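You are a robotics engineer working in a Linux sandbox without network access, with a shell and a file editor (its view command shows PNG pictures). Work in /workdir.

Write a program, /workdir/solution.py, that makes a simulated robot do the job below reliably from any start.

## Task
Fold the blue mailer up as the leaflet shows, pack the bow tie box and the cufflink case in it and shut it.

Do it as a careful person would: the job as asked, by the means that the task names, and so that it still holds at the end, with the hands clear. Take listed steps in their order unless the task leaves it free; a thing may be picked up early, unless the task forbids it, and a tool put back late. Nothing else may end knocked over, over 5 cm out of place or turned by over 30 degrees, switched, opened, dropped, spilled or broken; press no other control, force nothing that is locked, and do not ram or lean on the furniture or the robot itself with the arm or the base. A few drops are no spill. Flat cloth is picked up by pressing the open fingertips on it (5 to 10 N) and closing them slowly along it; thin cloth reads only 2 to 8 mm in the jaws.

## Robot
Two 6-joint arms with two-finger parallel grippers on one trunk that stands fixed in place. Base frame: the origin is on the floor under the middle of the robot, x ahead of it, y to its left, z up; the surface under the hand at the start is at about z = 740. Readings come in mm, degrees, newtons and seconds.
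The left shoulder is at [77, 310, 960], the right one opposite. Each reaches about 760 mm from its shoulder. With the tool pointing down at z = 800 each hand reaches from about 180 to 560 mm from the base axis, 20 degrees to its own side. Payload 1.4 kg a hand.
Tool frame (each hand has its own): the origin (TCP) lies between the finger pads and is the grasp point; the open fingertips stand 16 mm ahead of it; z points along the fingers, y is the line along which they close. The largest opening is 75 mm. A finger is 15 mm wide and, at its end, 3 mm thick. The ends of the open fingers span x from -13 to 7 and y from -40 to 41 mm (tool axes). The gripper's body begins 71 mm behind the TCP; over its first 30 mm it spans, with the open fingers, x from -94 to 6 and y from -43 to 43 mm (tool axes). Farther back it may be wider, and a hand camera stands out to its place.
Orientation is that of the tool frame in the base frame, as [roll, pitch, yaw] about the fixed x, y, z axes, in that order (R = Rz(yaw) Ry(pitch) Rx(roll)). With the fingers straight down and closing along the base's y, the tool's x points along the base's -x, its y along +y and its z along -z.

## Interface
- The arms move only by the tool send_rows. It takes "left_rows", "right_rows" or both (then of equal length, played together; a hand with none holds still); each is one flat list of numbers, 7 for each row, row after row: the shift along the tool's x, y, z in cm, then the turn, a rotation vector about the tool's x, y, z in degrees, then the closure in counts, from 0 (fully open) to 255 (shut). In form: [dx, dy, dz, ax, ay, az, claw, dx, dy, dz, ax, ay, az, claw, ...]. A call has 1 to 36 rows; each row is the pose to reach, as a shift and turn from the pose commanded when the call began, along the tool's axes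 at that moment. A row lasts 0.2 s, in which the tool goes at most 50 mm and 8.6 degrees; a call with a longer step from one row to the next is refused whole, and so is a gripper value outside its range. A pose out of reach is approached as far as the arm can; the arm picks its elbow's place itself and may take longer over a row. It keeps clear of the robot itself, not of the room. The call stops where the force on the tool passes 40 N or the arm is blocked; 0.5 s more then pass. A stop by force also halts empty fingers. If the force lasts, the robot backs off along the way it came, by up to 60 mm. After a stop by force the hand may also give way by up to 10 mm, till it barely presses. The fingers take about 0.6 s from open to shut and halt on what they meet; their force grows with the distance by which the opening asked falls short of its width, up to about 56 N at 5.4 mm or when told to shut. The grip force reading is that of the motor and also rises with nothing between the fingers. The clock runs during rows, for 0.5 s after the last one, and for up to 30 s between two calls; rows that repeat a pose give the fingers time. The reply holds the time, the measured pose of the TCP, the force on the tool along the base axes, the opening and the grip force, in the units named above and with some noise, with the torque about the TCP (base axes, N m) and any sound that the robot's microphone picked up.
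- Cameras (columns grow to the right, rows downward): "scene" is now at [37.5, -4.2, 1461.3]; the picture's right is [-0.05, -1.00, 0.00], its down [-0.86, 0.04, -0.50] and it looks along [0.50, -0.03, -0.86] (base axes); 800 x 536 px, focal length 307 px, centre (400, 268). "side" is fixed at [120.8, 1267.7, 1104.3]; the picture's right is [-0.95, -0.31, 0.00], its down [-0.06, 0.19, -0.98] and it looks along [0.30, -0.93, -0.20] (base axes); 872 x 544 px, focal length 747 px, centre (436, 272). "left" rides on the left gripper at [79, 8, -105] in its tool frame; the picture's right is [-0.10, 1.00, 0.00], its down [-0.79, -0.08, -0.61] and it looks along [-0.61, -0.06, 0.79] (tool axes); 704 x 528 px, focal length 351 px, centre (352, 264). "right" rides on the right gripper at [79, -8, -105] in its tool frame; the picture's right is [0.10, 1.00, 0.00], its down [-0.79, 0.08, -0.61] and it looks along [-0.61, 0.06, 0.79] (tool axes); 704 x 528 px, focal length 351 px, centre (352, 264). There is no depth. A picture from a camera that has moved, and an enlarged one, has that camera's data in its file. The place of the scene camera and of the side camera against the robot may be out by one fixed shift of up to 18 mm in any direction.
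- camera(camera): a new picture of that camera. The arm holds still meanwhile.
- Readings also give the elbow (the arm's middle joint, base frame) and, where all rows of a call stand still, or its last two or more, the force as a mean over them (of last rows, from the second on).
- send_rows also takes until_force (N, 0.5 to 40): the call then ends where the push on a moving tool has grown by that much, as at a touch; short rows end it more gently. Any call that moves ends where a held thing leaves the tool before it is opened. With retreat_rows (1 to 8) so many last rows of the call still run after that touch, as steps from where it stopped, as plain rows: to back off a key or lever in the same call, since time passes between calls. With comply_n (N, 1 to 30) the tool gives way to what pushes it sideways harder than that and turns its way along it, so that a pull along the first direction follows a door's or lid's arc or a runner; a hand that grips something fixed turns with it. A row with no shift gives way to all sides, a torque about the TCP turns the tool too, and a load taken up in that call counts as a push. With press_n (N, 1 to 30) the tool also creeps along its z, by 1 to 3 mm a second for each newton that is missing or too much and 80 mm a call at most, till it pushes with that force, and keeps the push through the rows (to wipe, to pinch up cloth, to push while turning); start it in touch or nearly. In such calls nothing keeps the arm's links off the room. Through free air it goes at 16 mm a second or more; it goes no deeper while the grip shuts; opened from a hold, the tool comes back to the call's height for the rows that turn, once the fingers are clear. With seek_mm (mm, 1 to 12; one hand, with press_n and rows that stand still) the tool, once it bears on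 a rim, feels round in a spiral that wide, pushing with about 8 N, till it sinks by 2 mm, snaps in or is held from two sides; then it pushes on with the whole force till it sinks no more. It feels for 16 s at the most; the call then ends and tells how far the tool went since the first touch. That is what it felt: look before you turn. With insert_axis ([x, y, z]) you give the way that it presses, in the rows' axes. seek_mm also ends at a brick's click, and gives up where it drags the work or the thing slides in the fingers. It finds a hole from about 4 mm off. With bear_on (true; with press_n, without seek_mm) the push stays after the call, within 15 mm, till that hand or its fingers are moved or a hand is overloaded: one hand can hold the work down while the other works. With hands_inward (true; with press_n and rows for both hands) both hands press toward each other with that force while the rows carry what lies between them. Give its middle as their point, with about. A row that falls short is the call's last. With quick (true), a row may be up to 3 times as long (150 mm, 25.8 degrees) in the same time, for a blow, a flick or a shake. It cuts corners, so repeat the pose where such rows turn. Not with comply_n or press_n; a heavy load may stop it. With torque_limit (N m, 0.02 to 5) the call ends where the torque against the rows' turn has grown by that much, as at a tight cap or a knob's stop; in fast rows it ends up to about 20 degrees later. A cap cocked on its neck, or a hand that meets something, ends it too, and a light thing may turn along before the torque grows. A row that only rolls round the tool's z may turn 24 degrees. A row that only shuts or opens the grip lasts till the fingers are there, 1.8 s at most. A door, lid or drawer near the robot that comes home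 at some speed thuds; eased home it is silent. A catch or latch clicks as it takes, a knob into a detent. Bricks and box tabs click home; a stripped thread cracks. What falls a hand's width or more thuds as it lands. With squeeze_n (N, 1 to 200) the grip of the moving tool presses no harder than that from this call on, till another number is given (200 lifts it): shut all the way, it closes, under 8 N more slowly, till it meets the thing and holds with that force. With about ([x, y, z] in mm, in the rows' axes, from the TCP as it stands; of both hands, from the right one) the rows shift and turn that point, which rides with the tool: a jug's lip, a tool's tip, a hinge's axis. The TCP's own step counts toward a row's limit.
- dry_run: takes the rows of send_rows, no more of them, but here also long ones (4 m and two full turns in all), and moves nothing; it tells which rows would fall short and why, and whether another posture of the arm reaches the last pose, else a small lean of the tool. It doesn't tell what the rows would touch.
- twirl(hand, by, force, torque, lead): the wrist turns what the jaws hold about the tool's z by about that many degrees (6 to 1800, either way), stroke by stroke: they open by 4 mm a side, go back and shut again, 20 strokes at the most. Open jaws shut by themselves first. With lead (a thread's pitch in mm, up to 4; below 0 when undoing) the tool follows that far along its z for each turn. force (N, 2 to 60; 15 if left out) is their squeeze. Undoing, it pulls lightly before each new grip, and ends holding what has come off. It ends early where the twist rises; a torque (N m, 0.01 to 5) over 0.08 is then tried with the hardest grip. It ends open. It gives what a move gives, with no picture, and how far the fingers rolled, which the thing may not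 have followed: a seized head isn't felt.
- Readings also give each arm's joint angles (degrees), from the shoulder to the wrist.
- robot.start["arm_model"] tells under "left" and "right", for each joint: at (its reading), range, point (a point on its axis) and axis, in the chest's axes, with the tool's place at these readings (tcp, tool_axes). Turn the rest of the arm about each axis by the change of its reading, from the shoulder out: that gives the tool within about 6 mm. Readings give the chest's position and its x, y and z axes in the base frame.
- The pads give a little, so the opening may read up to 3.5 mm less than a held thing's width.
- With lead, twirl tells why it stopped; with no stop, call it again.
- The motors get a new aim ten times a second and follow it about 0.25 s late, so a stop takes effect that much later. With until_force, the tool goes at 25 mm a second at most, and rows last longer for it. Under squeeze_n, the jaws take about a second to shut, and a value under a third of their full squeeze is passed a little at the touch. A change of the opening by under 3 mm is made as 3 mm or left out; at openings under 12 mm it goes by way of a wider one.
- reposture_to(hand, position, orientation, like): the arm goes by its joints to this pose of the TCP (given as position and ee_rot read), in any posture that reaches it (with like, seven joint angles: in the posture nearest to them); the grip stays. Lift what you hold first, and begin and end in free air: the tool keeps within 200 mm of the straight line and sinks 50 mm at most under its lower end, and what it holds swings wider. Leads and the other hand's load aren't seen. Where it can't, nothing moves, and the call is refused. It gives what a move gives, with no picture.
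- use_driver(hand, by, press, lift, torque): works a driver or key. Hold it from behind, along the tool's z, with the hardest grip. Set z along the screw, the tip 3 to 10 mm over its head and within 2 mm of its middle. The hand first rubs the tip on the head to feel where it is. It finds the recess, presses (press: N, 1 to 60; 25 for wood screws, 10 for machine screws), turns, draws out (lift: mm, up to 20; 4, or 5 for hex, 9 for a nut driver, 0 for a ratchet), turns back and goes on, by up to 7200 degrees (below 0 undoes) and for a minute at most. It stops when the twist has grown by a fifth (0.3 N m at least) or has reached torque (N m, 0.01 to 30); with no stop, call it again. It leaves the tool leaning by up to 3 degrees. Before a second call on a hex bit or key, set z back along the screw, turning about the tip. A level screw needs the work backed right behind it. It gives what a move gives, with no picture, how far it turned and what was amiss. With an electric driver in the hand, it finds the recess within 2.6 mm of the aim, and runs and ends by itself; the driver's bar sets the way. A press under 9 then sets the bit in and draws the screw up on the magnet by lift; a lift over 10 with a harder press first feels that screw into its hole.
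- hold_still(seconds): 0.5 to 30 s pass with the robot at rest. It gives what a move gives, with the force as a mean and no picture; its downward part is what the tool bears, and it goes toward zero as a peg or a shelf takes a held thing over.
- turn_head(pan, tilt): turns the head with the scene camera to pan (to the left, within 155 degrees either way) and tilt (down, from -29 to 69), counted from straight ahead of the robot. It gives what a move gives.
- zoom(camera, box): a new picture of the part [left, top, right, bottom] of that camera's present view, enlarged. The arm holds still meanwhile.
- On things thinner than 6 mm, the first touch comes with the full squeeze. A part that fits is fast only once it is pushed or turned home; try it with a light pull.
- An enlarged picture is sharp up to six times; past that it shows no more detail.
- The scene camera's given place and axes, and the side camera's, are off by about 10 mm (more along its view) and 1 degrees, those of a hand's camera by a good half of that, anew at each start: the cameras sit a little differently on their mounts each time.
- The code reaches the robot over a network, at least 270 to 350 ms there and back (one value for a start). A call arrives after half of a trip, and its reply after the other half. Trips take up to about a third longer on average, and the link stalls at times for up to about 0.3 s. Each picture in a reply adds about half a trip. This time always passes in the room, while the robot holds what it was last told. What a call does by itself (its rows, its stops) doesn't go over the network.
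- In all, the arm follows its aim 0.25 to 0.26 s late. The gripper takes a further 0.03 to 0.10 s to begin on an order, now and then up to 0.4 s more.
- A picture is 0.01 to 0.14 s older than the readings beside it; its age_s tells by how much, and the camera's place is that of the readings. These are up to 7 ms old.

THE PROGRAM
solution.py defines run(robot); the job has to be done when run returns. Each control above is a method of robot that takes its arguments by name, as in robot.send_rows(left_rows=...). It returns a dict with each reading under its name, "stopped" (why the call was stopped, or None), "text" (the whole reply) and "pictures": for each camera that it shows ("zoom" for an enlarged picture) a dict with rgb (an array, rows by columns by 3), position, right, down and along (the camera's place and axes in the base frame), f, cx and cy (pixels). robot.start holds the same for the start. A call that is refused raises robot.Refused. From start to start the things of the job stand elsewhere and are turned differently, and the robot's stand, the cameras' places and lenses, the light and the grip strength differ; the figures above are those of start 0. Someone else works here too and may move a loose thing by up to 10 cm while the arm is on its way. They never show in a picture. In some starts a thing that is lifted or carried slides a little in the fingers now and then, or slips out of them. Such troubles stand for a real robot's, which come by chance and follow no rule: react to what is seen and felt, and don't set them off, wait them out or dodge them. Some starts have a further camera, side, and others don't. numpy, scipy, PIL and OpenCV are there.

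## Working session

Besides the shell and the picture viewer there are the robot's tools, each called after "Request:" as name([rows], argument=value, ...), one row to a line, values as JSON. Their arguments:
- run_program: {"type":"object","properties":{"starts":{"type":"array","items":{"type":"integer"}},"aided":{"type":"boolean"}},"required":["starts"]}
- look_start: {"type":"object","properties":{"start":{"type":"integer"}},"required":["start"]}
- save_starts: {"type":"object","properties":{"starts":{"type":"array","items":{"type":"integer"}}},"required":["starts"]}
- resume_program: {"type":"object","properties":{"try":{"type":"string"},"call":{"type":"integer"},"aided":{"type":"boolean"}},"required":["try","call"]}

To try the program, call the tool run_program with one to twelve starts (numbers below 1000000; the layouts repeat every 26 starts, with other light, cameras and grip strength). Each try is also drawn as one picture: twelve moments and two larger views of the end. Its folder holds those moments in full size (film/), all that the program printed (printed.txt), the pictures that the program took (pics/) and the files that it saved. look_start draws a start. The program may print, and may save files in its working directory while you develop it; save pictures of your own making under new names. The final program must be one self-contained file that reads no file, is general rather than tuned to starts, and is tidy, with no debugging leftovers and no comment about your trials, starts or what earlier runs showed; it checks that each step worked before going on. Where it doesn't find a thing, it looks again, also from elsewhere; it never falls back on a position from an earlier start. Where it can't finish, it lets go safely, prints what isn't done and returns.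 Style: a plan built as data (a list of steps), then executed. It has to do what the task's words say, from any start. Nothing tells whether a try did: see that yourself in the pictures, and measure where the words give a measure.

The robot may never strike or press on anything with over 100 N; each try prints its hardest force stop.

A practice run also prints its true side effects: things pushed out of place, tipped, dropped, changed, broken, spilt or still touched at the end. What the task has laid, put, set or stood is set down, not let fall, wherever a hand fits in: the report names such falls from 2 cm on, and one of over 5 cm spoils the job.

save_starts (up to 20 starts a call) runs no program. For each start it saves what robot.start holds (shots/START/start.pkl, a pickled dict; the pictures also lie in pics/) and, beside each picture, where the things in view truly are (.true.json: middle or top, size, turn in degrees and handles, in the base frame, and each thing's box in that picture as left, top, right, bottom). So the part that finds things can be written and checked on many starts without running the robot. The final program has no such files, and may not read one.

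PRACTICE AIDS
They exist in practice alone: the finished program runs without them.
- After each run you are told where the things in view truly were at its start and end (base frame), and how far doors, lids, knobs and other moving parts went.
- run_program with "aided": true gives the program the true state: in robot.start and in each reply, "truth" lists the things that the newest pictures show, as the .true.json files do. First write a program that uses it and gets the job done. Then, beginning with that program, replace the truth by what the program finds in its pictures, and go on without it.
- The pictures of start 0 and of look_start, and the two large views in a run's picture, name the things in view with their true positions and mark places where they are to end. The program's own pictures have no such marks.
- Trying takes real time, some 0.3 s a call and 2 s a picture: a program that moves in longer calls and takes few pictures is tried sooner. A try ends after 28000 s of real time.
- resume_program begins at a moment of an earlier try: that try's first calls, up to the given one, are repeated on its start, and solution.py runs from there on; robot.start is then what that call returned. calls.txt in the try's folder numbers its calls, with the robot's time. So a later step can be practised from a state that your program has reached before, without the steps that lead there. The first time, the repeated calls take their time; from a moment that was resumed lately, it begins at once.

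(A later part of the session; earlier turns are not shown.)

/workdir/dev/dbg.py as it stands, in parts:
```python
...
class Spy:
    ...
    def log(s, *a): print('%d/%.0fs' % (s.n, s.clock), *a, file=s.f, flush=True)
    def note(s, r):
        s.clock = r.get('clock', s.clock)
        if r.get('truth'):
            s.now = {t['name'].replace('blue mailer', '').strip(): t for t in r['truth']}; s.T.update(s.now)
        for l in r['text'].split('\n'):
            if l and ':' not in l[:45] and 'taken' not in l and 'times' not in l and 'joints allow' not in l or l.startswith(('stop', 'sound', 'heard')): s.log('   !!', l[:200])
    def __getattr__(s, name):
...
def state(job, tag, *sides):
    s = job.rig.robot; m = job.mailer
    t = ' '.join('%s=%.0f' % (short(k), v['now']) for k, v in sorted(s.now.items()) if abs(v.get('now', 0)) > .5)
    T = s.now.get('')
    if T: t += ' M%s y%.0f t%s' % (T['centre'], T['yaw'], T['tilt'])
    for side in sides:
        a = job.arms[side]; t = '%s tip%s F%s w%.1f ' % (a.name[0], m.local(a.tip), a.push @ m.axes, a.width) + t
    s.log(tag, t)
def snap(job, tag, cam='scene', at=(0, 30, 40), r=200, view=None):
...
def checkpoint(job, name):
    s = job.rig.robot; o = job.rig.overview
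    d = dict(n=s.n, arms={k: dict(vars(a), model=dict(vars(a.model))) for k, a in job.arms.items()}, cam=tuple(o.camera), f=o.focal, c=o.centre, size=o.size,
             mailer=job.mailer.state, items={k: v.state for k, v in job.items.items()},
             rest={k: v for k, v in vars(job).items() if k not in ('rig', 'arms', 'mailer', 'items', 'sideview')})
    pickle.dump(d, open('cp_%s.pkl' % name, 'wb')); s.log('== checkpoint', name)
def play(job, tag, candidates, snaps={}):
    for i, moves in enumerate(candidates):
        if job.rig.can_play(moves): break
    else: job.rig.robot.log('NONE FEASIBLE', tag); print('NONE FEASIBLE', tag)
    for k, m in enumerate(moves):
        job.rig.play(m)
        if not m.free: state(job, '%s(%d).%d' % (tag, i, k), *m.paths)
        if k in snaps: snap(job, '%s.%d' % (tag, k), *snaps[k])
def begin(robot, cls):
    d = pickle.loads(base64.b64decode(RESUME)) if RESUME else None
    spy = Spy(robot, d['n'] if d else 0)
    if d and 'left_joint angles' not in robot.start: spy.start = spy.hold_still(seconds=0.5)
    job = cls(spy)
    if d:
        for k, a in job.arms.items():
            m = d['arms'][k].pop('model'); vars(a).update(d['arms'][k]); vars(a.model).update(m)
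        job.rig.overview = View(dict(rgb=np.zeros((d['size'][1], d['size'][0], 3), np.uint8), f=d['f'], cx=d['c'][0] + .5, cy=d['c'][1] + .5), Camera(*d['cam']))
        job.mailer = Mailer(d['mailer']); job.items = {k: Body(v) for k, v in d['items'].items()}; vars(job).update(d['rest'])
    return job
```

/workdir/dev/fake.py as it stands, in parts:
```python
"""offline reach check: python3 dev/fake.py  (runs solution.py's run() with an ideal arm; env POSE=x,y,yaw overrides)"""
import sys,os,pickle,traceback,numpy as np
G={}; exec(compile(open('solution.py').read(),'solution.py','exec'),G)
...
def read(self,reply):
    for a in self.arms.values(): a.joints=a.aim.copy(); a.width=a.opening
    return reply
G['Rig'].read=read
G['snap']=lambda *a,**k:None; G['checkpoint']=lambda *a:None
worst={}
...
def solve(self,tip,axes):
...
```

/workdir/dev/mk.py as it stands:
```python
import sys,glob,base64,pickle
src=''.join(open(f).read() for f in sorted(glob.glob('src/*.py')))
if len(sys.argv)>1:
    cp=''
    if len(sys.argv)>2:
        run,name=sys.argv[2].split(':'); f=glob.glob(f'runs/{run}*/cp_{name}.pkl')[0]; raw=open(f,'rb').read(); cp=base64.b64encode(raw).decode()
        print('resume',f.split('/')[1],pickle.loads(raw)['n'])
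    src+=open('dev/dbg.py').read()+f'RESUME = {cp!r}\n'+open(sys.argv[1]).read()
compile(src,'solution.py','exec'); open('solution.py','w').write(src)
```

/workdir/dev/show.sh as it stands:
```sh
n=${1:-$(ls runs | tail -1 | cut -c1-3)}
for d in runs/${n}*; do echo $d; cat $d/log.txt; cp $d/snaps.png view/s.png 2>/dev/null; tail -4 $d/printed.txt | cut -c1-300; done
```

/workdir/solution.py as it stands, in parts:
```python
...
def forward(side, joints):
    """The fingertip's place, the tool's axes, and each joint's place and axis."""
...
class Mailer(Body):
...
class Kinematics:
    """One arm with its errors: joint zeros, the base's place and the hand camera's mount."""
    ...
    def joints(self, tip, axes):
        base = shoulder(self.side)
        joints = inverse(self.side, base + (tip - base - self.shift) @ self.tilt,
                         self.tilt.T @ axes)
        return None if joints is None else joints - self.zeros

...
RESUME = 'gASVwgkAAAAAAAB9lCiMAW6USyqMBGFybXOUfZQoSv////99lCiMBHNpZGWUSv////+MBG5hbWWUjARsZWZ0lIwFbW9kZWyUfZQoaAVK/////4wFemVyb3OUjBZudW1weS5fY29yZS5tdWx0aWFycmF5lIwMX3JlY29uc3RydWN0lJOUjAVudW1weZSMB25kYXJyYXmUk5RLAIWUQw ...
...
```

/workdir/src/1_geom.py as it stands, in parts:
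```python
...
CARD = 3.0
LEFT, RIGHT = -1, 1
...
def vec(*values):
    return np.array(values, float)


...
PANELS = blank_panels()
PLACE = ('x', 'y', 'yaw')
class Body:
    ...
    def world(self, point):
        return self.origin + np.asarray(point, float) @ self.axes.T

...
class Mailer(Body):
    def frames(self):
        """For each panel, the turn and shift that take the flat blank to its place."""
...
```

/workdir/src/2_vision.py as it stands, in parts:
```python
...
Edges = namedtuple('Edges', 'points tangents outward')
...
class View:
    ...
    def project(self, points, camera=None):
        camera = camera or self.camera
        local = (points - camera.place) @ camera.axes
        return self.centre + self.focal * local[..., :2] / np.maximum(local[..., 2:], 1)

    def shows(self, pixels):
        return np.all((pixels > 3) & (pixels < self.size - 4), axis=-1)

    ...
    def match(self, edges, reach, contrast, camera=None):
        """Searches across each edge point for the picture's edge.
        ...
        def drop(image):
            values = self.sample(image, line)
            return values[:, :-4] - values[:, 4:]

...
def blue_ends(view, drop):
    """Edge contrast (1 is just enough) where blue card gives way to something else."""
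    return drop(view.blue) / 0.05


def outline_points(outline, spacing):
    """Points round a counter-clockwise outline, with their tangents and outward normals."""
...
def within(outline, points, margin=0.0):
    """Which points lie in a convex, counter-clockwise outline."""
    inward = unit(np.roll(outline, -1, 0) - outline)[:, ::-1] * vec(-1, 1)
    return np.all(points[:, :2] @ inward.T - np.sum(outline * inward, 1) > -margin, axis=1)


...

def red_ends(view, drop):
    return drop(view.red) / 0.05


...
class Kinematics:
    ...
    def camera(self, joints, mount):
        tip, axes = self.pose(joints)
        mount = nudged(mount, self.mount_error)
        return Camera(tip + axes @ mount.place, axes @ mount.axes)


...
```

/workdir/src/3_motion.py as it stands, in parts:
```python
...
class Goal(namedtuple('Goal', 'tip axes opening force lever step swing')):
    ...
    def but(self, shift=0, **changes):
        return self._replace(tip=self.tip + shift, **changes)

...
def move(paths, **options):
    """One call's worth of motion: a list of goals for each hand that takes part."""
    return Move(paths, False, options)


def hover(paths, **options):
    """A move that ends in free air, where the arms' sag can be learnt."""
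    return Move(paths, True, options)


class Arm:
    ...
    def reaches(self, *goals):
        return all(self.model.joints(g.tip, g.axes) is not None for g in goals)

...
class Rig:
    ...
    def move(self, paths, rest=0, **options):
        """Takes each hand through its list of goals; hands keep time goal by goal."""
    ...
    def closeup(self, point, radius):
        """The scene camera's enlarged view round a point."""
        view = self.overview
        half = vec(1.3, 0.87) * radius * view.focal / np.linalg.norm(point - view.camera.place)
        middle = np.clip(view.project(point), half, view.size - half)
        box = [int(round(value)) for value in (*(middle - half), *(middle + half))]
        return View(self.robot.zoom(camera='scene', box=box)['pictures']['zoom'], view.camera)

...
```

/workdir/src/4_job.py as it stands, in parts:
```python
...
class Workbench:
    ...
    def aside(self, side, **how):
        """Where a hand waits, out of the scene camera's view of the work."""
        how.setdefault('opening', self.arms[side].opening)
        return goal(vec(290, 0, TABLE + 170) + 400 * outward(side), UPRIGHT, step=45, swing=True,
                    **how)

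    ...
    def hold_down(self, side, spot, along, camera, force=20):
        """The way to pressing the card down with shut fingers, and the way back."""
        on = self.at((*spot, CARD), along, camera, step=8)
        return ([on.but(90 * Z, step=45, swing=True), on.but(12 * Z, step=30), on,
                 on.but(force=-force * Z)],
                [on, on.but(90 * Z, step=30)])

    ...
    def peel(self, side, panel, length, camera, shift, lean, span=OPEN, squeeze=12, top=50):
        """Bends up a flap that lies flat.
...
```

View /workdir/view/s.png

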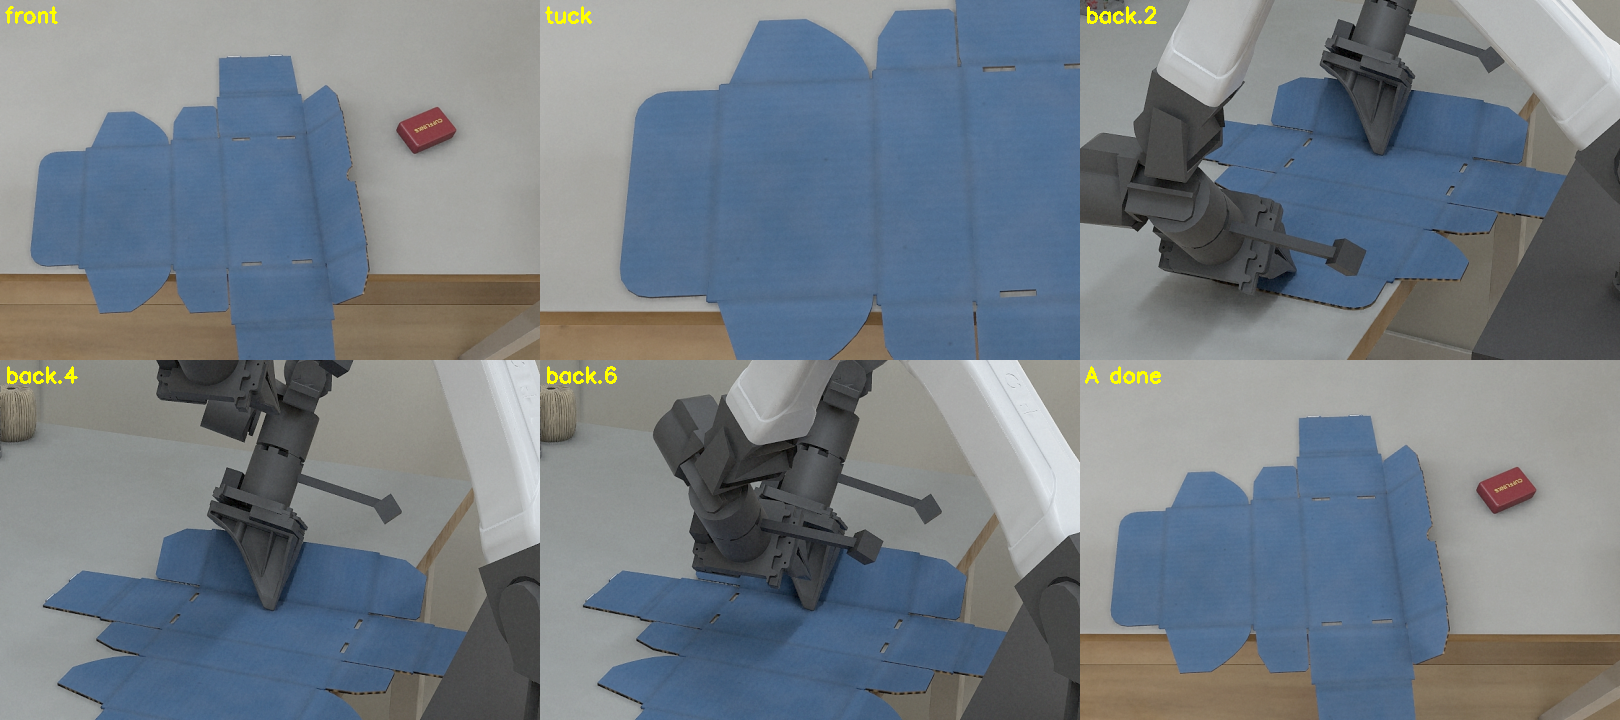

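```bash
cd /workdir && python3 - <<'E'
p='src/2_vision.py'; s=open(p).read()
s=s.replace('''def red_ends(view, drop):''','''def panel_rims():
    """Each panel's rim in the flat blank, without the thumb notch, and which points are cut."""
    rims = {}
    for name, panel in PANELS.items():
        rim = outline_points(panel.outline, 5)
        kept = np.linalg.norm(rim.points - vec(0, -126, 0), axis=1) > 14
        cut = ~np.any([within(other.outline, rim.points + 0.5 * rim.outward, 0.1)
                       for other in PANELS.values()], 0)
        rims[name] = Edges(*(column[kept] for column in rim)), cut[kept]
    return rims


RIMS = panel_rims()
CUT = np.concatenate([cut for _, cut in RIMS.values()])
OWNER = np.concatenate([np.full(len(cut), k) for k, (_, cut) in enumerate(RIMS.values())])


def mailer_rim(mailer, eye):
    """The rims of those faces of all panels that are turned toward the eye."""
    parts = []
    for name, (axes, origin) in mailer.frames().items():
        points, tangents, outward = RIMS[name][0]
        face = CARD * Z * ((eye - origin) @ axes[:, 2] > CARD / 2)
        parts.append((origin + (points + face) @ axes.T, tangents @ axes.T, outward @ axes.T))
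    return Edges(*(np.vstack(column) for column in zip(*parts)))


def card_on_rays(mailer, eye, points):
    """Whether other card lies before each rim point, and whether any lies behind it."""
    before, behind = np.zeros((2, len(points)), bool)
    for k, (name, (axes, origin)) in enumerate(mailer.frames().items()):
        start, rays = (eye - origin) @ axes, (points - eye) @ axes
        share = (CARD / 2 - start[2]) / np.where(np.abs(rays[:, 2]) < 1e-6, 1e-6, rays[:, 2])
        hit = within(PANELS[name].outline, start + share[:, None] * rays, 1) & (OWNER != k)
        before |= hit & (share < 0.997)
        behind |= hit & (share >= 0.997)
    return before, behind


def fit_mailer(view, mailer, keys, reaches):
    """Refines the given parts of the mailer's state; also tells the share of rim borne out."""
    eye = view.camera.place
    x = start = vec(*(mailer[key] for key in keys))
    sigma = vec(*(30 if key in ('x', 'y') else 15 for key in keys))
    for reach in reaches:
        rim = mailer_rim(mailer, eye)
        before, behind = card_on_rays(mailer, eye, rim.points + 3 * rim.outward)
        used = ~before & (CUT | ~behind) & view.shows(view.project(rim.points))
        inner = behind[used, None]

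        def contrast(view, drop):
            return np.maximum(blue_ends(view, drop), inner * np.abs(drop(view.light)) / 0.08)

        found, normals, ok = view.match(Edges(*(column[used] for column in rim)), reach, contrast)

        def residuals(values):
            points = mailer_rim(mailer.but(zip(keys, values)), eye).points[used]
            return np.sum((view.project(points) - found) * normals, 1)[ok]

        x = solve(residuals, x, start, sigma, max(reach / 4, 0.8), 2)
        mailer = mailer.but(zip(keys, x))
    return mailer, np.sum(np.abs(residuals(x)) < reaches[-1] / 2) / len(ok)


def red_ends(view, drop):''')
open(p,'w').write(s)
p='dev/dbg.py'; s=open(p).read()
s=s.replace("def begin(robot, cls):",'''def true_angles(T):
    out = {}
    for k, v in T.items():
        if 'now' not in v: continue
        w = k.split(); s = {'left': LEFT, 'right': RIGHT}.get(w[0]); n = ' '.join(w[1:] if s else w)
        n = {'front wall': 'front', 'back wall': 'back', 'tuck flap': 'tuck', 'lid wing': 'wing', 'outer wall': 'outer', 'wall top': 'top', 'inner wall': 'inner'}.get(n, n)
        out[(n, s) if s else n] = v['now']
    return out
def see(job, tag, at=(0, 40, 40), r=270):
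    s = job.rig.robot
    for p in ((0, 270, 60), (-190, 0, 30), (190, 0, 30)) if getattr(job, 'thorough', 0) else (): job.rig.closeup(job.mailer.world(p), 70)
    v = job.rig.closeup(job.mailer.world(at), r)
    m = job.mailer.but(true_angles(s.T))
    job.mailer, share = fit_mailer(v, m, PLACE, (40, 25, 12, 6, 4, 3))
    snap(job, tag, view=v); state(job, '%s: seen %s %.2f' % (tag, vec(*(job.mailer[k] for k in PLACE)), share))
def begin(robot, cls):''')
open(p,'w').write(s)
s=open('dev/fake.py').read().replace("G['snap']=lambda","G['see']=G['snap']=lambda"); open('dev/fake.py','w').write(s)
E
cat > dev/x.py <<'E'
def run(robot):
    j=begin(robot,Workbench); log=j.rig.robot.log
    lid=j.lid_side; fr=-lid; near=lid*X; LE=(0,8,16,24,32)
    play(j,'peel',(j.peel(fr,'front',67,near,40*near,l,squeeze=18) for l in LE))
    j.rig.play(hover({fr:[j.aside(fr)]})); see(j,'peeled')
    down,up=j.hold_down(lid,(60,40),-Z-0.9*Y-0.2*near,near,20)
    arc=j.arc('front',near,40*near,8)
    j.rig.play(hover({lid:down[:2],fr:[arc(110,35,50,swing=True,step=45),arc(85,3,50)]}),move({lid:down[2:]}),move({fr:[arc(55,3,50,step=10)]})); state(j,'under',fr)
    last=10
    for top,wait in ((45,0),(60,0),(60,8),(90,0),(90,8),(115,0),(135,0),(135,0),(135,8)):
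        j.rig.play(move({fr:[arc(50,t,50 if t<100 else 150-t,3,step=15) for t in np.arange(top,last,-8)[::-1]]},rest=1)); state(j,'to %d'%top,fr)
        if wait: j.rig.robot.hold_still(seconds=wait); state(j,'  waited')
        last=max(5,top*.4-10)
        j.rig.play(move({fr:[arc(50,t,50,step=20) for t in np.arange(last,top-10,12)[::-1]]})); state(j,'    rest')
    j.rig.robot.hold_still(seconds=20); state(j,'  waited')
    j.rig.play(hover({fr:[arc(100,last,50),j.aside(fr)],lid:up+[j.aside(lid)]})); see(j,'end')
E
python3 dev/mk.py dev/x.py 018:A; python3 dev/fake.py
```

```text
resume 018_start4 42
 ok, sim time 79
```

Request:
resume_program(try="018_start4", call=42, aided=true)

```text
start 4: the program crashed; ended at 98 s after 9 calls; force stops 1, the hardest at 40 N; side effects: gift mailer is still touched; picture: runs/025_start4/film.png
truly, at the start (base frame, mm): blue mailer middle [447.0, 2.0, 741.0], turned 38.0 degrees; bow tie box middle [533.0, 450.0, 749.0], turned 56.0 degrees; blue mailer inside top [444.0, 5.0, 743.0], turned 38.0 degrees; cufflink case middle [506.0, -296.0, 751.0], turned 116.0 degrees; blue mailer tuck flap middle [282.0, 217.0, 741.0], turned to -0.0 degrees (shut 90.0, open 0.0); blue mailer right lid wing middle [423.0, 216.0, 741.0], turned to 0.0 degrees (shut 90.0, open 0.0); blue mailer left front ear middle [406.0, -144.0, 741.0], turned to -0.0 degrees (shut 90.0, open 0.0); blue mailer left inner wall middle [284.0, -123.0, 741.0], turned to -0.0 degrees (shut 90.0, open 0.0); blue mailer lid middle [335.0, 148.0, 741.0], turned to -0.0 degrees (shut 90.0, open 0.0)
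truly, at the end (base frame, mm): blue mailer middle [410.0, -104.0, 741.0], turned 3.0 degrees; bow tie box middle [533.0, 450.0, 749.0], turned 56.0 degrees; blue mailer inside top [410.0, -100.0, 743.0], turned 3.0 degrees; cufflink case middle [506.0, -296.0, 751.0], turned 116.0 degrees; blue mailer front wall middle [415.0, -194.0, 753.0], turned to 19.4 degrees (shut 90.0, open 0.0); blue mailer back wall middle [405.0, -12.0, 742.0], turned to 0.0 degrees (shut 90.0, open 0.0); blue mailer right back ear middle [527.0, -7.0, 742.0], turned to 0.0 degrees (shut 90.0, open 0.0); blue mailer right outer wall middle [542.0, -97.0, 742.0], turned to 0.0 degrees (shut 90.0, open 0.0); blue mailer left front ear middle [294.0, -200.0, 752.0], turned to 0.0 degrees (shut 90.0, open 0.0); blue mailer right wall top middle [579.0, -95.0, 742.0], turned to -0.0 degrees (shut 90.0, open 0.0); blue mailer lid middle [401.0, 79.0, 742.0], turned to -0.0 degrees (shut 90.0, open 0.0); blue mailer right lid wing middle [512.0, 85.0, 742.0], turned to 0.1 degrees (shut 90.0, open 0.0); blue mailer right front ear middle [536.0, -187.0, 752.0], turned to 0.0 degrees (shut 90.0, open 0.0); blue mailer right inner wall middle [615.0, -93.0, 742.0], turned to 0.0 degrees (shut 90.0, open 0.0); blue mailer left outer wall middle [278.0, -111.0, 741.0], turned to -0.0 degrees (shut 90.0, open 0.0); blue mailer left back ear middle [284.0, -19.0, 742.0], turned to 0.0 degrees (shut 90.0, open 0.0)
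truly, parts that move: blue mailer tuck flap turns from 90 (shut) to 0 (open) degrees: -0 at the start, -0 to -0 on the way, 0 at the end; blue mailer right lid wing turns from 90 (shut) to 0 (open) degrees: 0 at the start, 0 to 0.1 on the way, 0.1 at the end; blue mailer left front ear turns from 90 (shut) to 0 (open) degrees: -0 at the start, -0 to -0 on the way, 0 at the end; blue mailer left inner wall turns from 90 (shut) to 0 (open) degrees: -0 at the start, -0 to -0 on the way, -0 at the end; blue mailer lid turns from 90 (shut) to 0 (open) degrees: -0 at the start, -0 to -0 on the way, -0 at the end; blue mailer front wall turns from 90 (shut) to 0 (open) degrees: 0 at the start, 0 to 47.9 on the way, 19.4 at the end; blue mailer left outer wall turns from 90 (shut) to 0 (open) degrees: 0 at the start, 0 to 0 on the way, -0 at the end; blue mailer left wall top turns from 90 (shut) to 0 (open) degrees: -0 at the start, -0 to -0 on the way, -0 at the end
Traceback (most recent call last):
  File "solution.py", line 1084, in run
    j.rig.play(hover({lid:down[:2],fr:[arc(110,35,50,swing=True,step=45),arc(85,3,50)]}),move({lid:down[2:]}),move({fr:[arc(55,3,50,step=10)]})); state(j,'under',fr)
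    ~~~~~~~~~~^^^^^^^^^^^^^^^^^^^^^^^^^^^^^^^^^^^^^^^^^^^^^^^^^^^^^^^^^^^^^^^^^^^^^^^^^^^^^^^^^^^^^^^^^^^^^^^^^^^^^^^^^^^^^^^^^^^^^^^^^^^^^^^^^^
  File "solution.py", line 738, in play
    self.move(paths, **options)
    ~~~~~~~~~^^^^^^^^^^^^^^^^^^
  File "solution.py", line 733, in move
    raise Setback(f"a move was stopped: {reply['stopped']}")
<run_path>.Setback: a move was stopped: stopped in row 3 (right hand): the force on the tool passed its limit at 40 N (the readings are from after the stop); the commanded pose is now the measured one
```

```bash
cd /workdir && sh dev/show.sh
```

```text
runs/025_start4
44/81s peel(0).1 r tip[-42.2 -95.6   2.1] F[-0.4 -2.9 26.9] w74.7  M[411.0, -106.0, 742.0] y3 t0
45/84s peel(0).2 r tip[-43.2 -80.2  27. ] F[-2.5 -6.2 20.1] w63.0 fw=48 M[411.0, -106.0, 741.0] y3 t0
46/88s peel(0).3 r tip[-40.3 -87.3  59.2] F[ 5.8  4.1 -1.7] w75.0 fw=19 M[410.0, -104.0, 742.0] y3 t0
48/90s peeled: seen [410.3 -92.4   3.2] 0.89 fw=19 M[410.0, -104.0, 742.0] y3 t0
51/98s    !! stops so far: 1, the hardest at 40 N
51/98s    !! stopped in row 3 (right hand): the force on the tool passed its limit at 40 N (the readings are from after the stop); the commanded pose is now the measured one
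    ~~~~~~~~~^^^^^^^^^^^^^^^^^^
  File "solution.py", line 733, in move
    raise Setback(f"a move was stopped: {reply['stopped']}")
<run_path>.Setback: a move was stopped: stopped in row 3 (right hand): the force on the tool passed its limit at 40 N (the readings are from after the stop); the commanded pose is now the measured one
```

```bash
cd /workdir && ls runs/025_start4/film; tail -12 runs/025_start4/calls.txt
```

```text
00_75s.png
01_75s.png
02_81s.png
03_81s.png
04_81s.png
05_88s.png
06_88s.png
07_94s.png
08_94s.png
09_94s.png
10_98s.png
11_98s.png
40 74.8 s send_rows
41 75.1 s zoom
42 75.7 s zoom
43 78.3 s send_rows
44 80.9 s send_rows
45 84.4 s send_rows
46 87.5 s send_rows
47 89.8 s send_rows
48 90.1 s zoom
49 94.4 s send_rows
50 96.3 s send_rows
51 97.8 s send_rows
```

View /workdir/runs/025_start4/film.png

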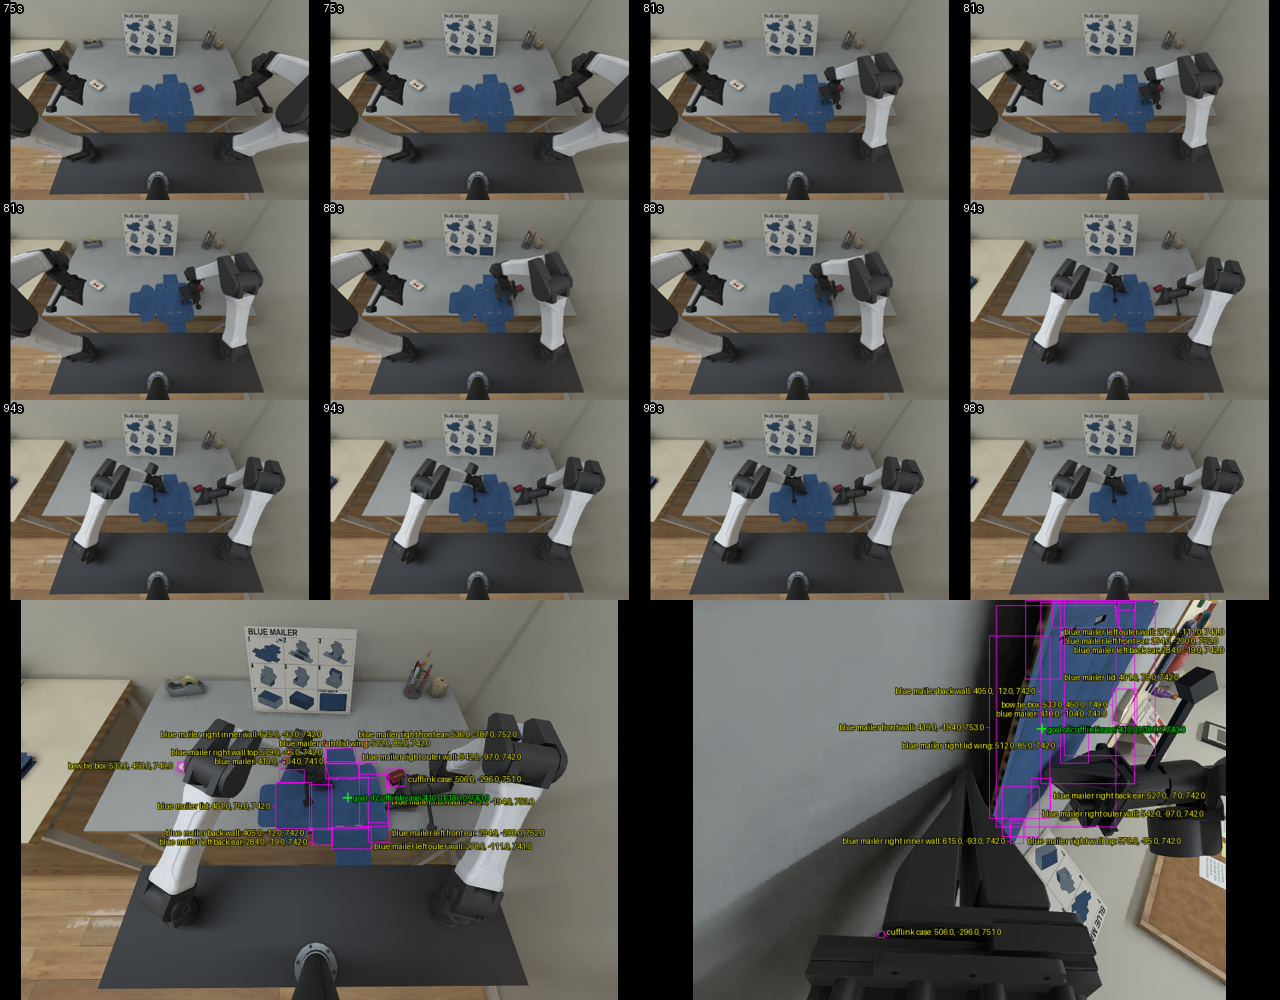

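```bash
cd /workdir && cat > /tmp/j.py <<'E'
import pickle,numpy as np
G={}; exec(open('solution.py').read(),G); globals().update(G)
d=pickle.loads(base64.b64decode(RESUME))
m=Kinematics(RIGHT); vars(m).update(d['arms'][RIGHT]['model'])
class J(Workbench):
    def __init__(s): s.mailer=Mailer(dict(x=410.3,y=-92.4,yaw=3.2))
j=J(); arc=j.arc('front',-X,-40*X,8)
for r in (85,70,55):
    g=arc(r,3,50); q=m.joints(g.tip,g.axes); tip,ax,h=forward(RIGHT,q)
    Jm=np.array([np.r_[np.cross(a,tip-p)/1000,a] for p,a in h]).T
    print(g.tip,q,(np.linalg.inv(Jm.T)[:3]*np.array([.4,1,.8,.1,.15,.17])).round(1))
E
python3 /tmp/j.py; ls runs/025_start4; cat runs/025_start4/printed.txt | head -5
```

```text
[ 378.4 -238.3  745.9] [-15.1  50.3 104.7  37.   39.2 -13.8] [[ 0.3  2.1 -3.9  0.2 -0.   0.2]
 [ 1.1 -1.3  2.1 -0.5 -0.1  0.7]
 [-0.  -3.   0.3  0.3 -0.  -0. ]]
[ 377.6 -223.3  745.2] [-12.9  49.3 107.1  32.9  38.8 -10.3] [[ 0.2  2.1 -3.9  0.2 -0.   0.2]
 [ 1.1 -1.2  2.  -0.5 -0.1  0.7]
 [ 0.  -3.   0.3  0.3  0.   0. ]]
[ 376.7 -208.4  744.4] [-10.5  48.4 109.4  28.7  38.6  -6.7] [[ 0.2  2.1 -3.9  0.2 -0.   0.1]
 [ 1.1 -1.1  1.8 -0.5 -0.   0.7]
 [ 0.  -3.1  0.3  0.3 -0.  -0. ]]
calls.txt
film
film.png
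log.txt
pics
printed.txt
snaps.png
solution.py
views.pkl
Traceback (most recent call last):
```

```bash
cd /workdir && python3 - <<'E'
p='dev/dbg.py'; s=open(p).read()
s=s.replace("        for l in r['text'].split('\\n'):","        if r.get('stopped'): s.log(r['text'][:1500])\n        for l in r['text'].split('\\n'):")
open(p,'w').write(s)
s=open('dev/x.py').read()
s=s.replace("see(j,'peeled')","see(j,'peeled'); checkpoint(j,'peeled')")
s=s.replace(",move({lid:down[2:]}),move({fr:[arc(55,3,50,step=10)]})); state(j,'under',fr)",""",move({lid:down[2:]})); state(j,'before',fr,lid)
    for r in (75,65,55): j.rig.play(move({fr:[arc(r,3,50,step=10)]})); state(j,'under',fr,lid)""")
open('dev/x.py','w').write(s)
E
python3 dev/mk.py dev/x.py 018:A; python3 dev/fake.py
```

```text
resume 018_start4 42
 ok, sim time 80
```

Request:
resume_program(try="018_start4", call=42, aided=true)

```text
start 4: the program ran to its end; ended at 202 s after 35 calls; force stops 0; side effects: none; picture: runs/026_start4/film.png
truly, at the start (base frame, mm): blue mailer middle [447.0, 2.0, 741.0], turned 38.0 degrees; bow tie box middle [533.0, 450.0, 749.0], turned 56.0 degrees; blue mailer inside top [444.0, 5.0, 743.0], turned 38.0 degrees; cufflink case middle [506.0, -296.0, 751.0], turned 116.0 degrees; blue mailer tuck flap middle [282.0, 217.0, 741.0], turned to -0.0 degrees (shut 90.0, open 0.0); blue mailer right lid wing middle [423.0, 216.0, 741.0], turned to 0.0 degrees (shut 90.0, open 0.0); blue mailer left front ear middle [406.0, -144.0, 741.0], turned to -0.0 degrees (shut 90.0, open 0.0); blue mailer left inner wall middle [284.0, -123.0, 741.0], turned to -0.0 degrees (shut 90.0, open 0.0); blue mailer lid middle [335.0, 148.0, 741.0], turned to -0.0 degrees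 (shut 90.0, open 0.0)
truly, at the end (base frame, mm): blue mailer middle [406.0, -98.0, 742.0], turned -1.0 degrees; bow tie box middle [533.0, 450.0, 749.0], turned 56.0 degrees; blue mailer inside top [406.0, -94.0, 743.0], turned -1.0 degrees; cufflink case middle [506.0, -296.0, 751.0], turned 116.0 degrees; blue mailer left front ear middle [283.0, -162.0, 773.0], turned to 0.0 degrees (shut 90.0, open 0.0); blue mailer tuck flap middle [411.0, 173.0, 742.0], turned to 0.0 degrees (shut 90.0, open 0.0); blue mailer front wall middle [404.0, -165.0, 774.0], turned to 76.1 degrees (shut 90.0, open 0.0); blue mailer left lid wing middle [297.0, 88.0, 742.0], turned to 0.0 degrees (shut 90.0, open 0.0); blue mailer left outer wall middle [274.0, -96.0, 742.0], turned to 0.1 degrees (shut 90.0, open 0.0); blue mailer left wall top middle [237.0, -95.0, 742.0], turned to -0.0 degrees (shut 90.0, open 0.0); blue mailer right front ear middle [526.0, -167.0, 773.0], turned to 0.0 degrees (shut 90.0, open 0.0); blue mailer lid middle [409.0, 85.0, 742.0], turned to -0.0 degrees (shut 90.0, open 0.0); blue mailer left inner wall middle [201.0, -94.0, 742.0], turned to -0.0 degrees (shut 90.0, open 0.0); blue mailer right lid wing middle [521.0, 84.0, 742.0], turned to 0.1 degrees (shut 90.0, open 0.0); blue mailer left back ear middle [286.0, -5.0, 742.0], turned to 0.0 degrees (shut 90.0, open 0.0); blue mailer right outer wall middle [538.0, -100.0, 742.0], turned to 0.0 degrees (shut 90.0, open 0.0)
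truly, parts that move: blue mailer tuck flap turns from 90 (shut) to 0 (open) degrees: -0 at the start, -0 to -0 on the way, 0 at the end; blue mailer right lid wing turns from 90 (shut) to 0 (open) degrees: 0 at the start, 0 to 0.1 on the way, 0.1 at the end; blue mailer left front ear turns from 90 (shut) to 0 (open) degrees: -0 at the start, -0 to -0 on the way, 0 at the end; blue mailer left inner wall turns from 90 (shut) to 0 (open) degrees: -0 at the start, -0 to -0 on the way, -0 at the end; blue mailer lid turns from 90 (shut) to 0 (open) degrees: -0 at the start, -0 to -0 on the way, -0 at the end; blue mailer front wall turns from 90 (shut) to 0 (open) degrees: 0 at the start, 0 to 128.9 on the way, 76.1 at the end; blue mailer left outer wall turns from 90 (shut) to 0 (open) degrees: 0 at the start, 0 to 0.1 on the way, 0.1 at the end; blue mailer left wall top turns from 90 (shut) to 0 (open) degrees: -0 at the start, -0 to -0 on the way, -0 at the end
```

```bash
cd /workdir && sh dev/show.sh
```

```text
runs/026_start4
44/81s peel(0).1 r tip[-41.5 -95.4   2.4] F[-0.9 -4.2 25. ] w74.7  M[411.0, -106.0, 742.0] y3 t0
45/84s peel(0).2 r tip[-43.2 -80.   27.4] F[-2.5 -6.2 20.4] w63.0 fw=48 M[411.0, -106.0, 741.0] y3 t0
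46/87s peel(0).3 r tip[-39.5 -87.6  59.5] F[ 4.9  3.2 -1.5] w75.0 fw=19 M[410.0, -104.0, 742.0] y3 t0
48/90s peeled: seen [410.3 -92.7   3.2] 0.90 fw=19 M[410.0, -104.0, 742.0] y3 t0
48/90s == checkpoint peeled
50/96s before l tip[53.6 38.8  1. ] F[-0.8  4.8 19.8] w0.0 r tip[ -42.7 -144.8    6.2] F[-0.9 -0.8  1.5] w0.0 fw=19 M[410.0, -104.0, 741.0] y3 t0
51/97s under l tip[53.2 38.7  1. ] F[ 0.2  1.8 20. ] w0.0 r tip[ -40.1 -135.3    5.5] F[ 2.8 -2.9 -1.6] w0.0 fw=19 M[410.0, -104.0, 741.0] y3 t0
52/98s under l tip[52.9 38.5  1.2] F[ 1.   2.1 19.8] w0.0 r tip[ -39.7 -124.8    5.4] F[ 2.3 -3.  -1.3] w0.0 fw=19 M[410.0, -104.0, 741.0] y3 t0
53/100s under l tip[53.2 38.4  1.3] F[ 1.1  2.  18.9] w0.0 r tip[ -39.6 -114.9    5.5] F[ 1.1 -2.8  0.4] w0.0 fw=19 M[410.0, -104.0, 741.0] y3 t0
54/102s to 45 r tip[-40.4 -95.1  35.2] F[ 1.5 -3.3 -4.8] w0.0 bw=1 fw=44 M[410.0, -104.0, 742.0] y3 t1
55/103s     rest fw=21 M[410.0, -104.0, 741.0] y3 t0
56/105s to 60 r tip[-40.1 -88.4  39. ] F[ 2.1 -6.5 -3.7] w0.0 fw=50 M[410.0, -103.0, 742.0] y3 t1
57/107s     rest fw=24 M[410.0, -103.0, 741.0] y3 t0
58/109s to 60 r tip[-40.2 -87.5  39.2] F[ 0.2 -4.8 -4.6] w0.0 fw=51 M[409.0, -103.0, 742.0] y2 t0
59/118s   waited fw=51 M[409.0, -103.0, 742.0] y2 t0
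60/119s     rest fw=28 M[409.0, -103.0, 741.0] y2 t0
61/122s to 90 r tip[-39.8 -66.7  43.2] F[ 2.  -7.1 -2. ] w0.0 fw=70 M[406.0, -98.0, 741.0] y-1 t0
62/124s     rest fw=33 M[406.0, -98.0, 741.0] y-1 t0
63/127s to 90 r tip[-38.2 -63.4  48.3] F[ 1.9 -5.6 -1.3] w0.0 fw=77 M[406.0, -98.0, 741.0] y-1 t0
64/136s   waited fw=77 M[406.0, -98.0, 741.0] y-1 t0
65/138s     rest fw=44 M[406.0, -98.0, 741.0] y-1 t0
66/141s to 115 r tip[-39.  -43.1  44.3] F[ 0.2 -4.5  0.1] w0.0 fw=103 M[406.0, -98.0, 741.0] y-1 t0
67/144s     rest fw=51 M[406.0, -98.0, 741.0] y-1 t0
68/148s to 135 r tip[-38.5 -29.4  37.9] F[-2.5 -4.7  3.2] w0.0 fw=124 M[406.0, -98.0, 741.0] y-1 t0
69/151s     rest fw=64 M[406.0, -98.0, 741.0] y-1 t0
70/155s to 135 r tip[-41.6 -26.1  36.3] F[-2.5 -4.7  3.2] w0.0 fw=128 M[406.0, -98.0, 741.0] y-1 t0
71/158s     rest fw=69 M[406.0, -98.0, 741.0] y-1 t0
72/163s to 135 r tip[-41.4 -25.9  36.4] F[-3.5 -4.   3.4] w0.0 fw=129 M[406.0, -98.0, 741.0] y-1 t0
73/172s   waited fw=129 M[406.0, -98.0, 741.0] y-1 t0
74/175s     rest fw=76 M[406.0, -98.0, 741.0] y-1 t0
75/195s   waited fw=76 M[406.0, -98.0, 741.0] y-1 t0
77/201s end: seen [405.7 -86.7  -1. ] 0.91 fw=76 M[406.0, -98.0, 742.0] y-1 t0
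```

```bash
cd /workdir
cat > dev/x.py <<'E'
def run(robot):
    j=begin(robot,Workbench); log=j.rig.robot.log
    lid=j.lid_side; fr=-lid; near=lid*X; LE=(0,8,16,24,32)
    play(j,'tuck',(j.peel(lid,'tuck',61,near,30*near,l,squeeze=16) for l in LE))
    j.rig.play(hover({lid:[j.aside(lid)]})); see(j,'tuck',(0,80,0),300); checkpoint(j,'tuck')
    def back(l):
        down,up=j.hold_down(fr,(0,-30),-Z+1.4*Y-0.2*near,near,22)
        arc=j.arc('tuck',near,0,l); a2=j.arc('back',near,0,l)
        on=up[0]
        return [hover({fr:down[:2],lid:[arc(100,35,50,swing=True,step=45),arc(80,3,50)]}),
            move({fr:down[2:]}), move({lid:[arc(48,3,50,step=10)]}),
            move({lid:[a2(np.interp(t,(0,30),(228,215)),t,50,1,step=25) for t in range(5,46,5)]}),
            move({lid:[a2(215,t,50,1.5,step=25) for t in range(50,101,10)]}),
            move({lid:[a2(170,90,50,1.5),a2(52,85,50,4)]}),
            move({lid:[a2(52,t,50,6,step=12) for t in (95,105,115,125,135)]}),
            move({fr:[on,on.back(30).but(-40*j.mailer.axes@Y),on.back(60).but(-110*j.mailer.axes@Y)]}),
            move({lid:[a2(52,t,50,8,step=12) for t in (145,155,165)]},rest=25),
            move({lid:[a2(52,t,50) for t in (150,130,110,90,70)]+[a2(130,50,50)]}),
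            hover({fr:[j.aside(fr)],lid:[j.aside(lid)]})]
    play(j,'back',map(back,LE),{4:('side',(0,50,100)),6:('side',(0,0,70)),8:('side',(0,0,70))})
    see(j,'A done'); checkpoint(j,'back')
E
python3 dev/mk.py dev/x.py 026:peeled; python3 dev/fake.py
```

```text
resume 026_start4 48
 ok, sim time 48
```

Request:
resume_program(try="026_start4", call=48, aided=true)

```text
start 4: the program crashed; ended at 101 s after 3 calls; force stops 0; side effects: none; picture: runs/027_start4/film.png
truly, at the start (base frame, mm): blue mailer middle [447.0, 2.0, 741.0], turned 38.0 degrees; bow tie box middle [533.0, 450.0, 749.0], turned 56.0 degrees; blue mailer inside top [444.0, 5.0, 743.0], turned 38.0 degrees; cufflink case middle [506.0, -296.0, 751.0], turned 116.0 degrees; blue mailer tuck flap middle [282.0, 217.0, 741.0], turned to -0.0 degrees (shut 90.0, open 0.0); blue mailer right lid wing middle [423.0, 216.0, 741.0], turned to 0.0 degrees (shut 90.0, open 0.0); blue mailer left front ear middle [406.0, -144.0, 741.0], turned to -0.0 degrees (shut 90.0, open 0.0); blue mailer left inner wall middle [284.0, -123.0, 741.0], turned to -0.0 degrees (shut 90.0, open 0.0); blue mailer lid middle [335.0, 148.0, 741.0], turned to -0.0 degrees (shut 90.0, open 0.0)
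truly, at the end (base frame, mm): blue mailer middle [409.0, -105.0, 742.0], turned 3.0 degrees; bow tie box middle [533.0, 450.0, 749.0], turned 56.0 degrees; blue mailer inside top [409.0, -101.0, 743.0], turned 3.0 degrees; cufflink case middle [506.0, -296.0, 751.0], turned 116.0 degrees; blue mailer tuck flap middle [395.0, 164.0, 750.0], turned to 15.5 degrees (shut 90.0, open 0.0); blue mailer lid middle [399.0, 78.0, 742.0], turned to -0.0 degrees (shut 90.0, open 0.0); blue mailer left lid wing middle [288.0, 73.0, 742.0], turned to 0.3 degrees (shut 90.0, open 0.0); blue mailer back wall middle [404.0, -12.0, 742.0], turned to -0.0 degrees (shut 90.0, open 0.0); blue mailer right lid wing middle [511.0, 84.0, 742.0], turned to 0.1 degrees (shut 90.0, open 0.0); blue mailer left back ear middle [283.0, -20.0, 742.0], turned to 0.0 degrees (shut 90.0, open 0.0); blue mailer right back ear middle [525.0, -8.0, 742.0], turned to 0.0 degrees (shut 90.0, open 0.0); blue mailer left outer wall middle [277.0, -112.0, 742.0], turned to -0.0 degrees (shut 90.0, open 0.0); blue mailer left front ear middle [293.0, -201.0, 752.0], turned to 0.0 degrees (shut 90.0, open 0.0); blue mailer left wall top middle [240.0, -114.0, 742.0], turned to -0.0 degrees (shut 90.0, open 0.0); blue mailer right outer wall middle [541.0, -98.0, 742.0], turned to 0.0 degrees (shut 90.0, open 0.0); blue mailer left inner wall middle [204.0, -116.0, 741.0], turned to -0.0 degrees (shut 90.0, open 0.0)
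truly, parts that move: blue mailer tuck flap turns from 90 (shut) to 0 (open) degrees: -0 at the start, -0 to 15.5 on the way, 15.5 at the end; blue mailer right lid wing turns from 90 (shut) to 0 (open) degrees: 0 at the start, 0 to 0.1 on the way, 0.1 at the end; blue mailer left front ear turns from 90 (shut) to 0 (open) degrees: -0 at the start, -0 to -0 on the way, 0 at the end; blue mailer left inner wall turns from 90 (shut) to 0 (open) degrees: -0 at the start, -0 to -0 on the way, -0 at the end; blue mailer lid turns from 90 (shut) to 0 (open) degrees: -0 at the start, -0 to -0 on the way, -0 at the end; blue mailer front wall turns from 90 (shut) to 0 (open) degrees: 0 at the start, 0 to 47.7 on the way, 19.3 at the end; blue mailer left outer wall turns from 90 (shut) to 0 (open) degrees: 0 at the start, 0 to 0 on the way, -0 at the end; blue mailer left wall top turns from 90 (shut) to 0 (open) degrees: -0 at the start, -0 to -0 on the way, -0 at the end
Traceback (most recent call last):
  File "solution.py", line 1081, in run
    play(j,'tuck',(j.peel(lid,'tuck',61,near,30*near,l,squeeze=16) for l in LE))
    ~~~~^^^^^^^^^^^^^^^^^^^^^^^^^^^^^^^^^^^^^^^^^^^^^^^^^^^^^^^^^^^^^^^^^^^^^^^^
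  File "solution.py", line 1048, in play
    job.rig.play(m)
    ~~~~~~~~~~~~^^^
  File "solution.py", line 738, in play
    self.move(paths, **options)
    ~~~~~~~~~^^^^^^^^^^^^^^^^^^
  File "solution.py", line 733, in move
    raise Setback(f"a move was stopped: {reply['stopped']}")
<run_path>.Setback: a move was stopped: stopped in row 13 (left hand): the held thing left the tool; the commanded pose is now the measured one
```

```bash
cd /workdir && sh dev/show.sh
```

```text
runs/027_start4
50/95s tuck(0).1 l tip[-34.6 271.8   0. ] F[-0.1  5.  26. ] w74.4 fw=19 M[410.0, -104.0, 742.0] y3 t0
51/100s clock: 100.4
left_position: [359.8, 137.6, 775.6]
left_ee_rot: [137.2, -3.1, 178.7]
left_force: [0.2, 0.6, 0.8]
left_wrist_torque: [0.08, 0.04, -0.06]
left_grip_width: 20.1
left_grasp_force: 0.0
left_joint angles: [38.5, 64.4, 0.0, 66.5, 80.1, 121.1, 44.9]
left_elbow: [261.9, 139.0, 1074.1]
right_position: [293.1, -408.5, 920.8]
right_ee_rot: [178.4, -2.1, 174.5]
right_force: [0.3, -0.2, 0.1]
right_wrist_torque: [-0.02, 0.0, 0.01]
right_grip_width: 75.0
right_grasp_force: 0.1
right_joint angles: [-22.7, 9.7, 0.0, 108.1, 64.7, 89.1, -17.2]
right_elbow: [119.1, -324.9, 1220.1]
left joints allow a turn about the tool's z of: [170.0, -70.0]
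chest position: [0.1, 0.1, 960.0]
chest axes: [[1.0, 0.0, 0.0], [0.0, 1.0, 0.0], [0.0, 0.0, 1.0]]
head pan, tilt: [-0.1, 61.9]
stopped in row 13 (left hand): the held thing left the tool; the commanded pose is now the measured one
51/100s    !! stopped in row 13 (left hand): the held thing left the tool; the commanded pose is now the measured one
    ~~~~~~~~~^^^^^^^^^^^^^^^^^^
  File "solution.py", line 733, in move
    raise Setback(f"a move was stopped: {reply['stopped']}")
<run_path>.Setback: a move was stopped: stopped in row 13 (left hand): the held thing left the tool; the commanded pose is now the measured one
```

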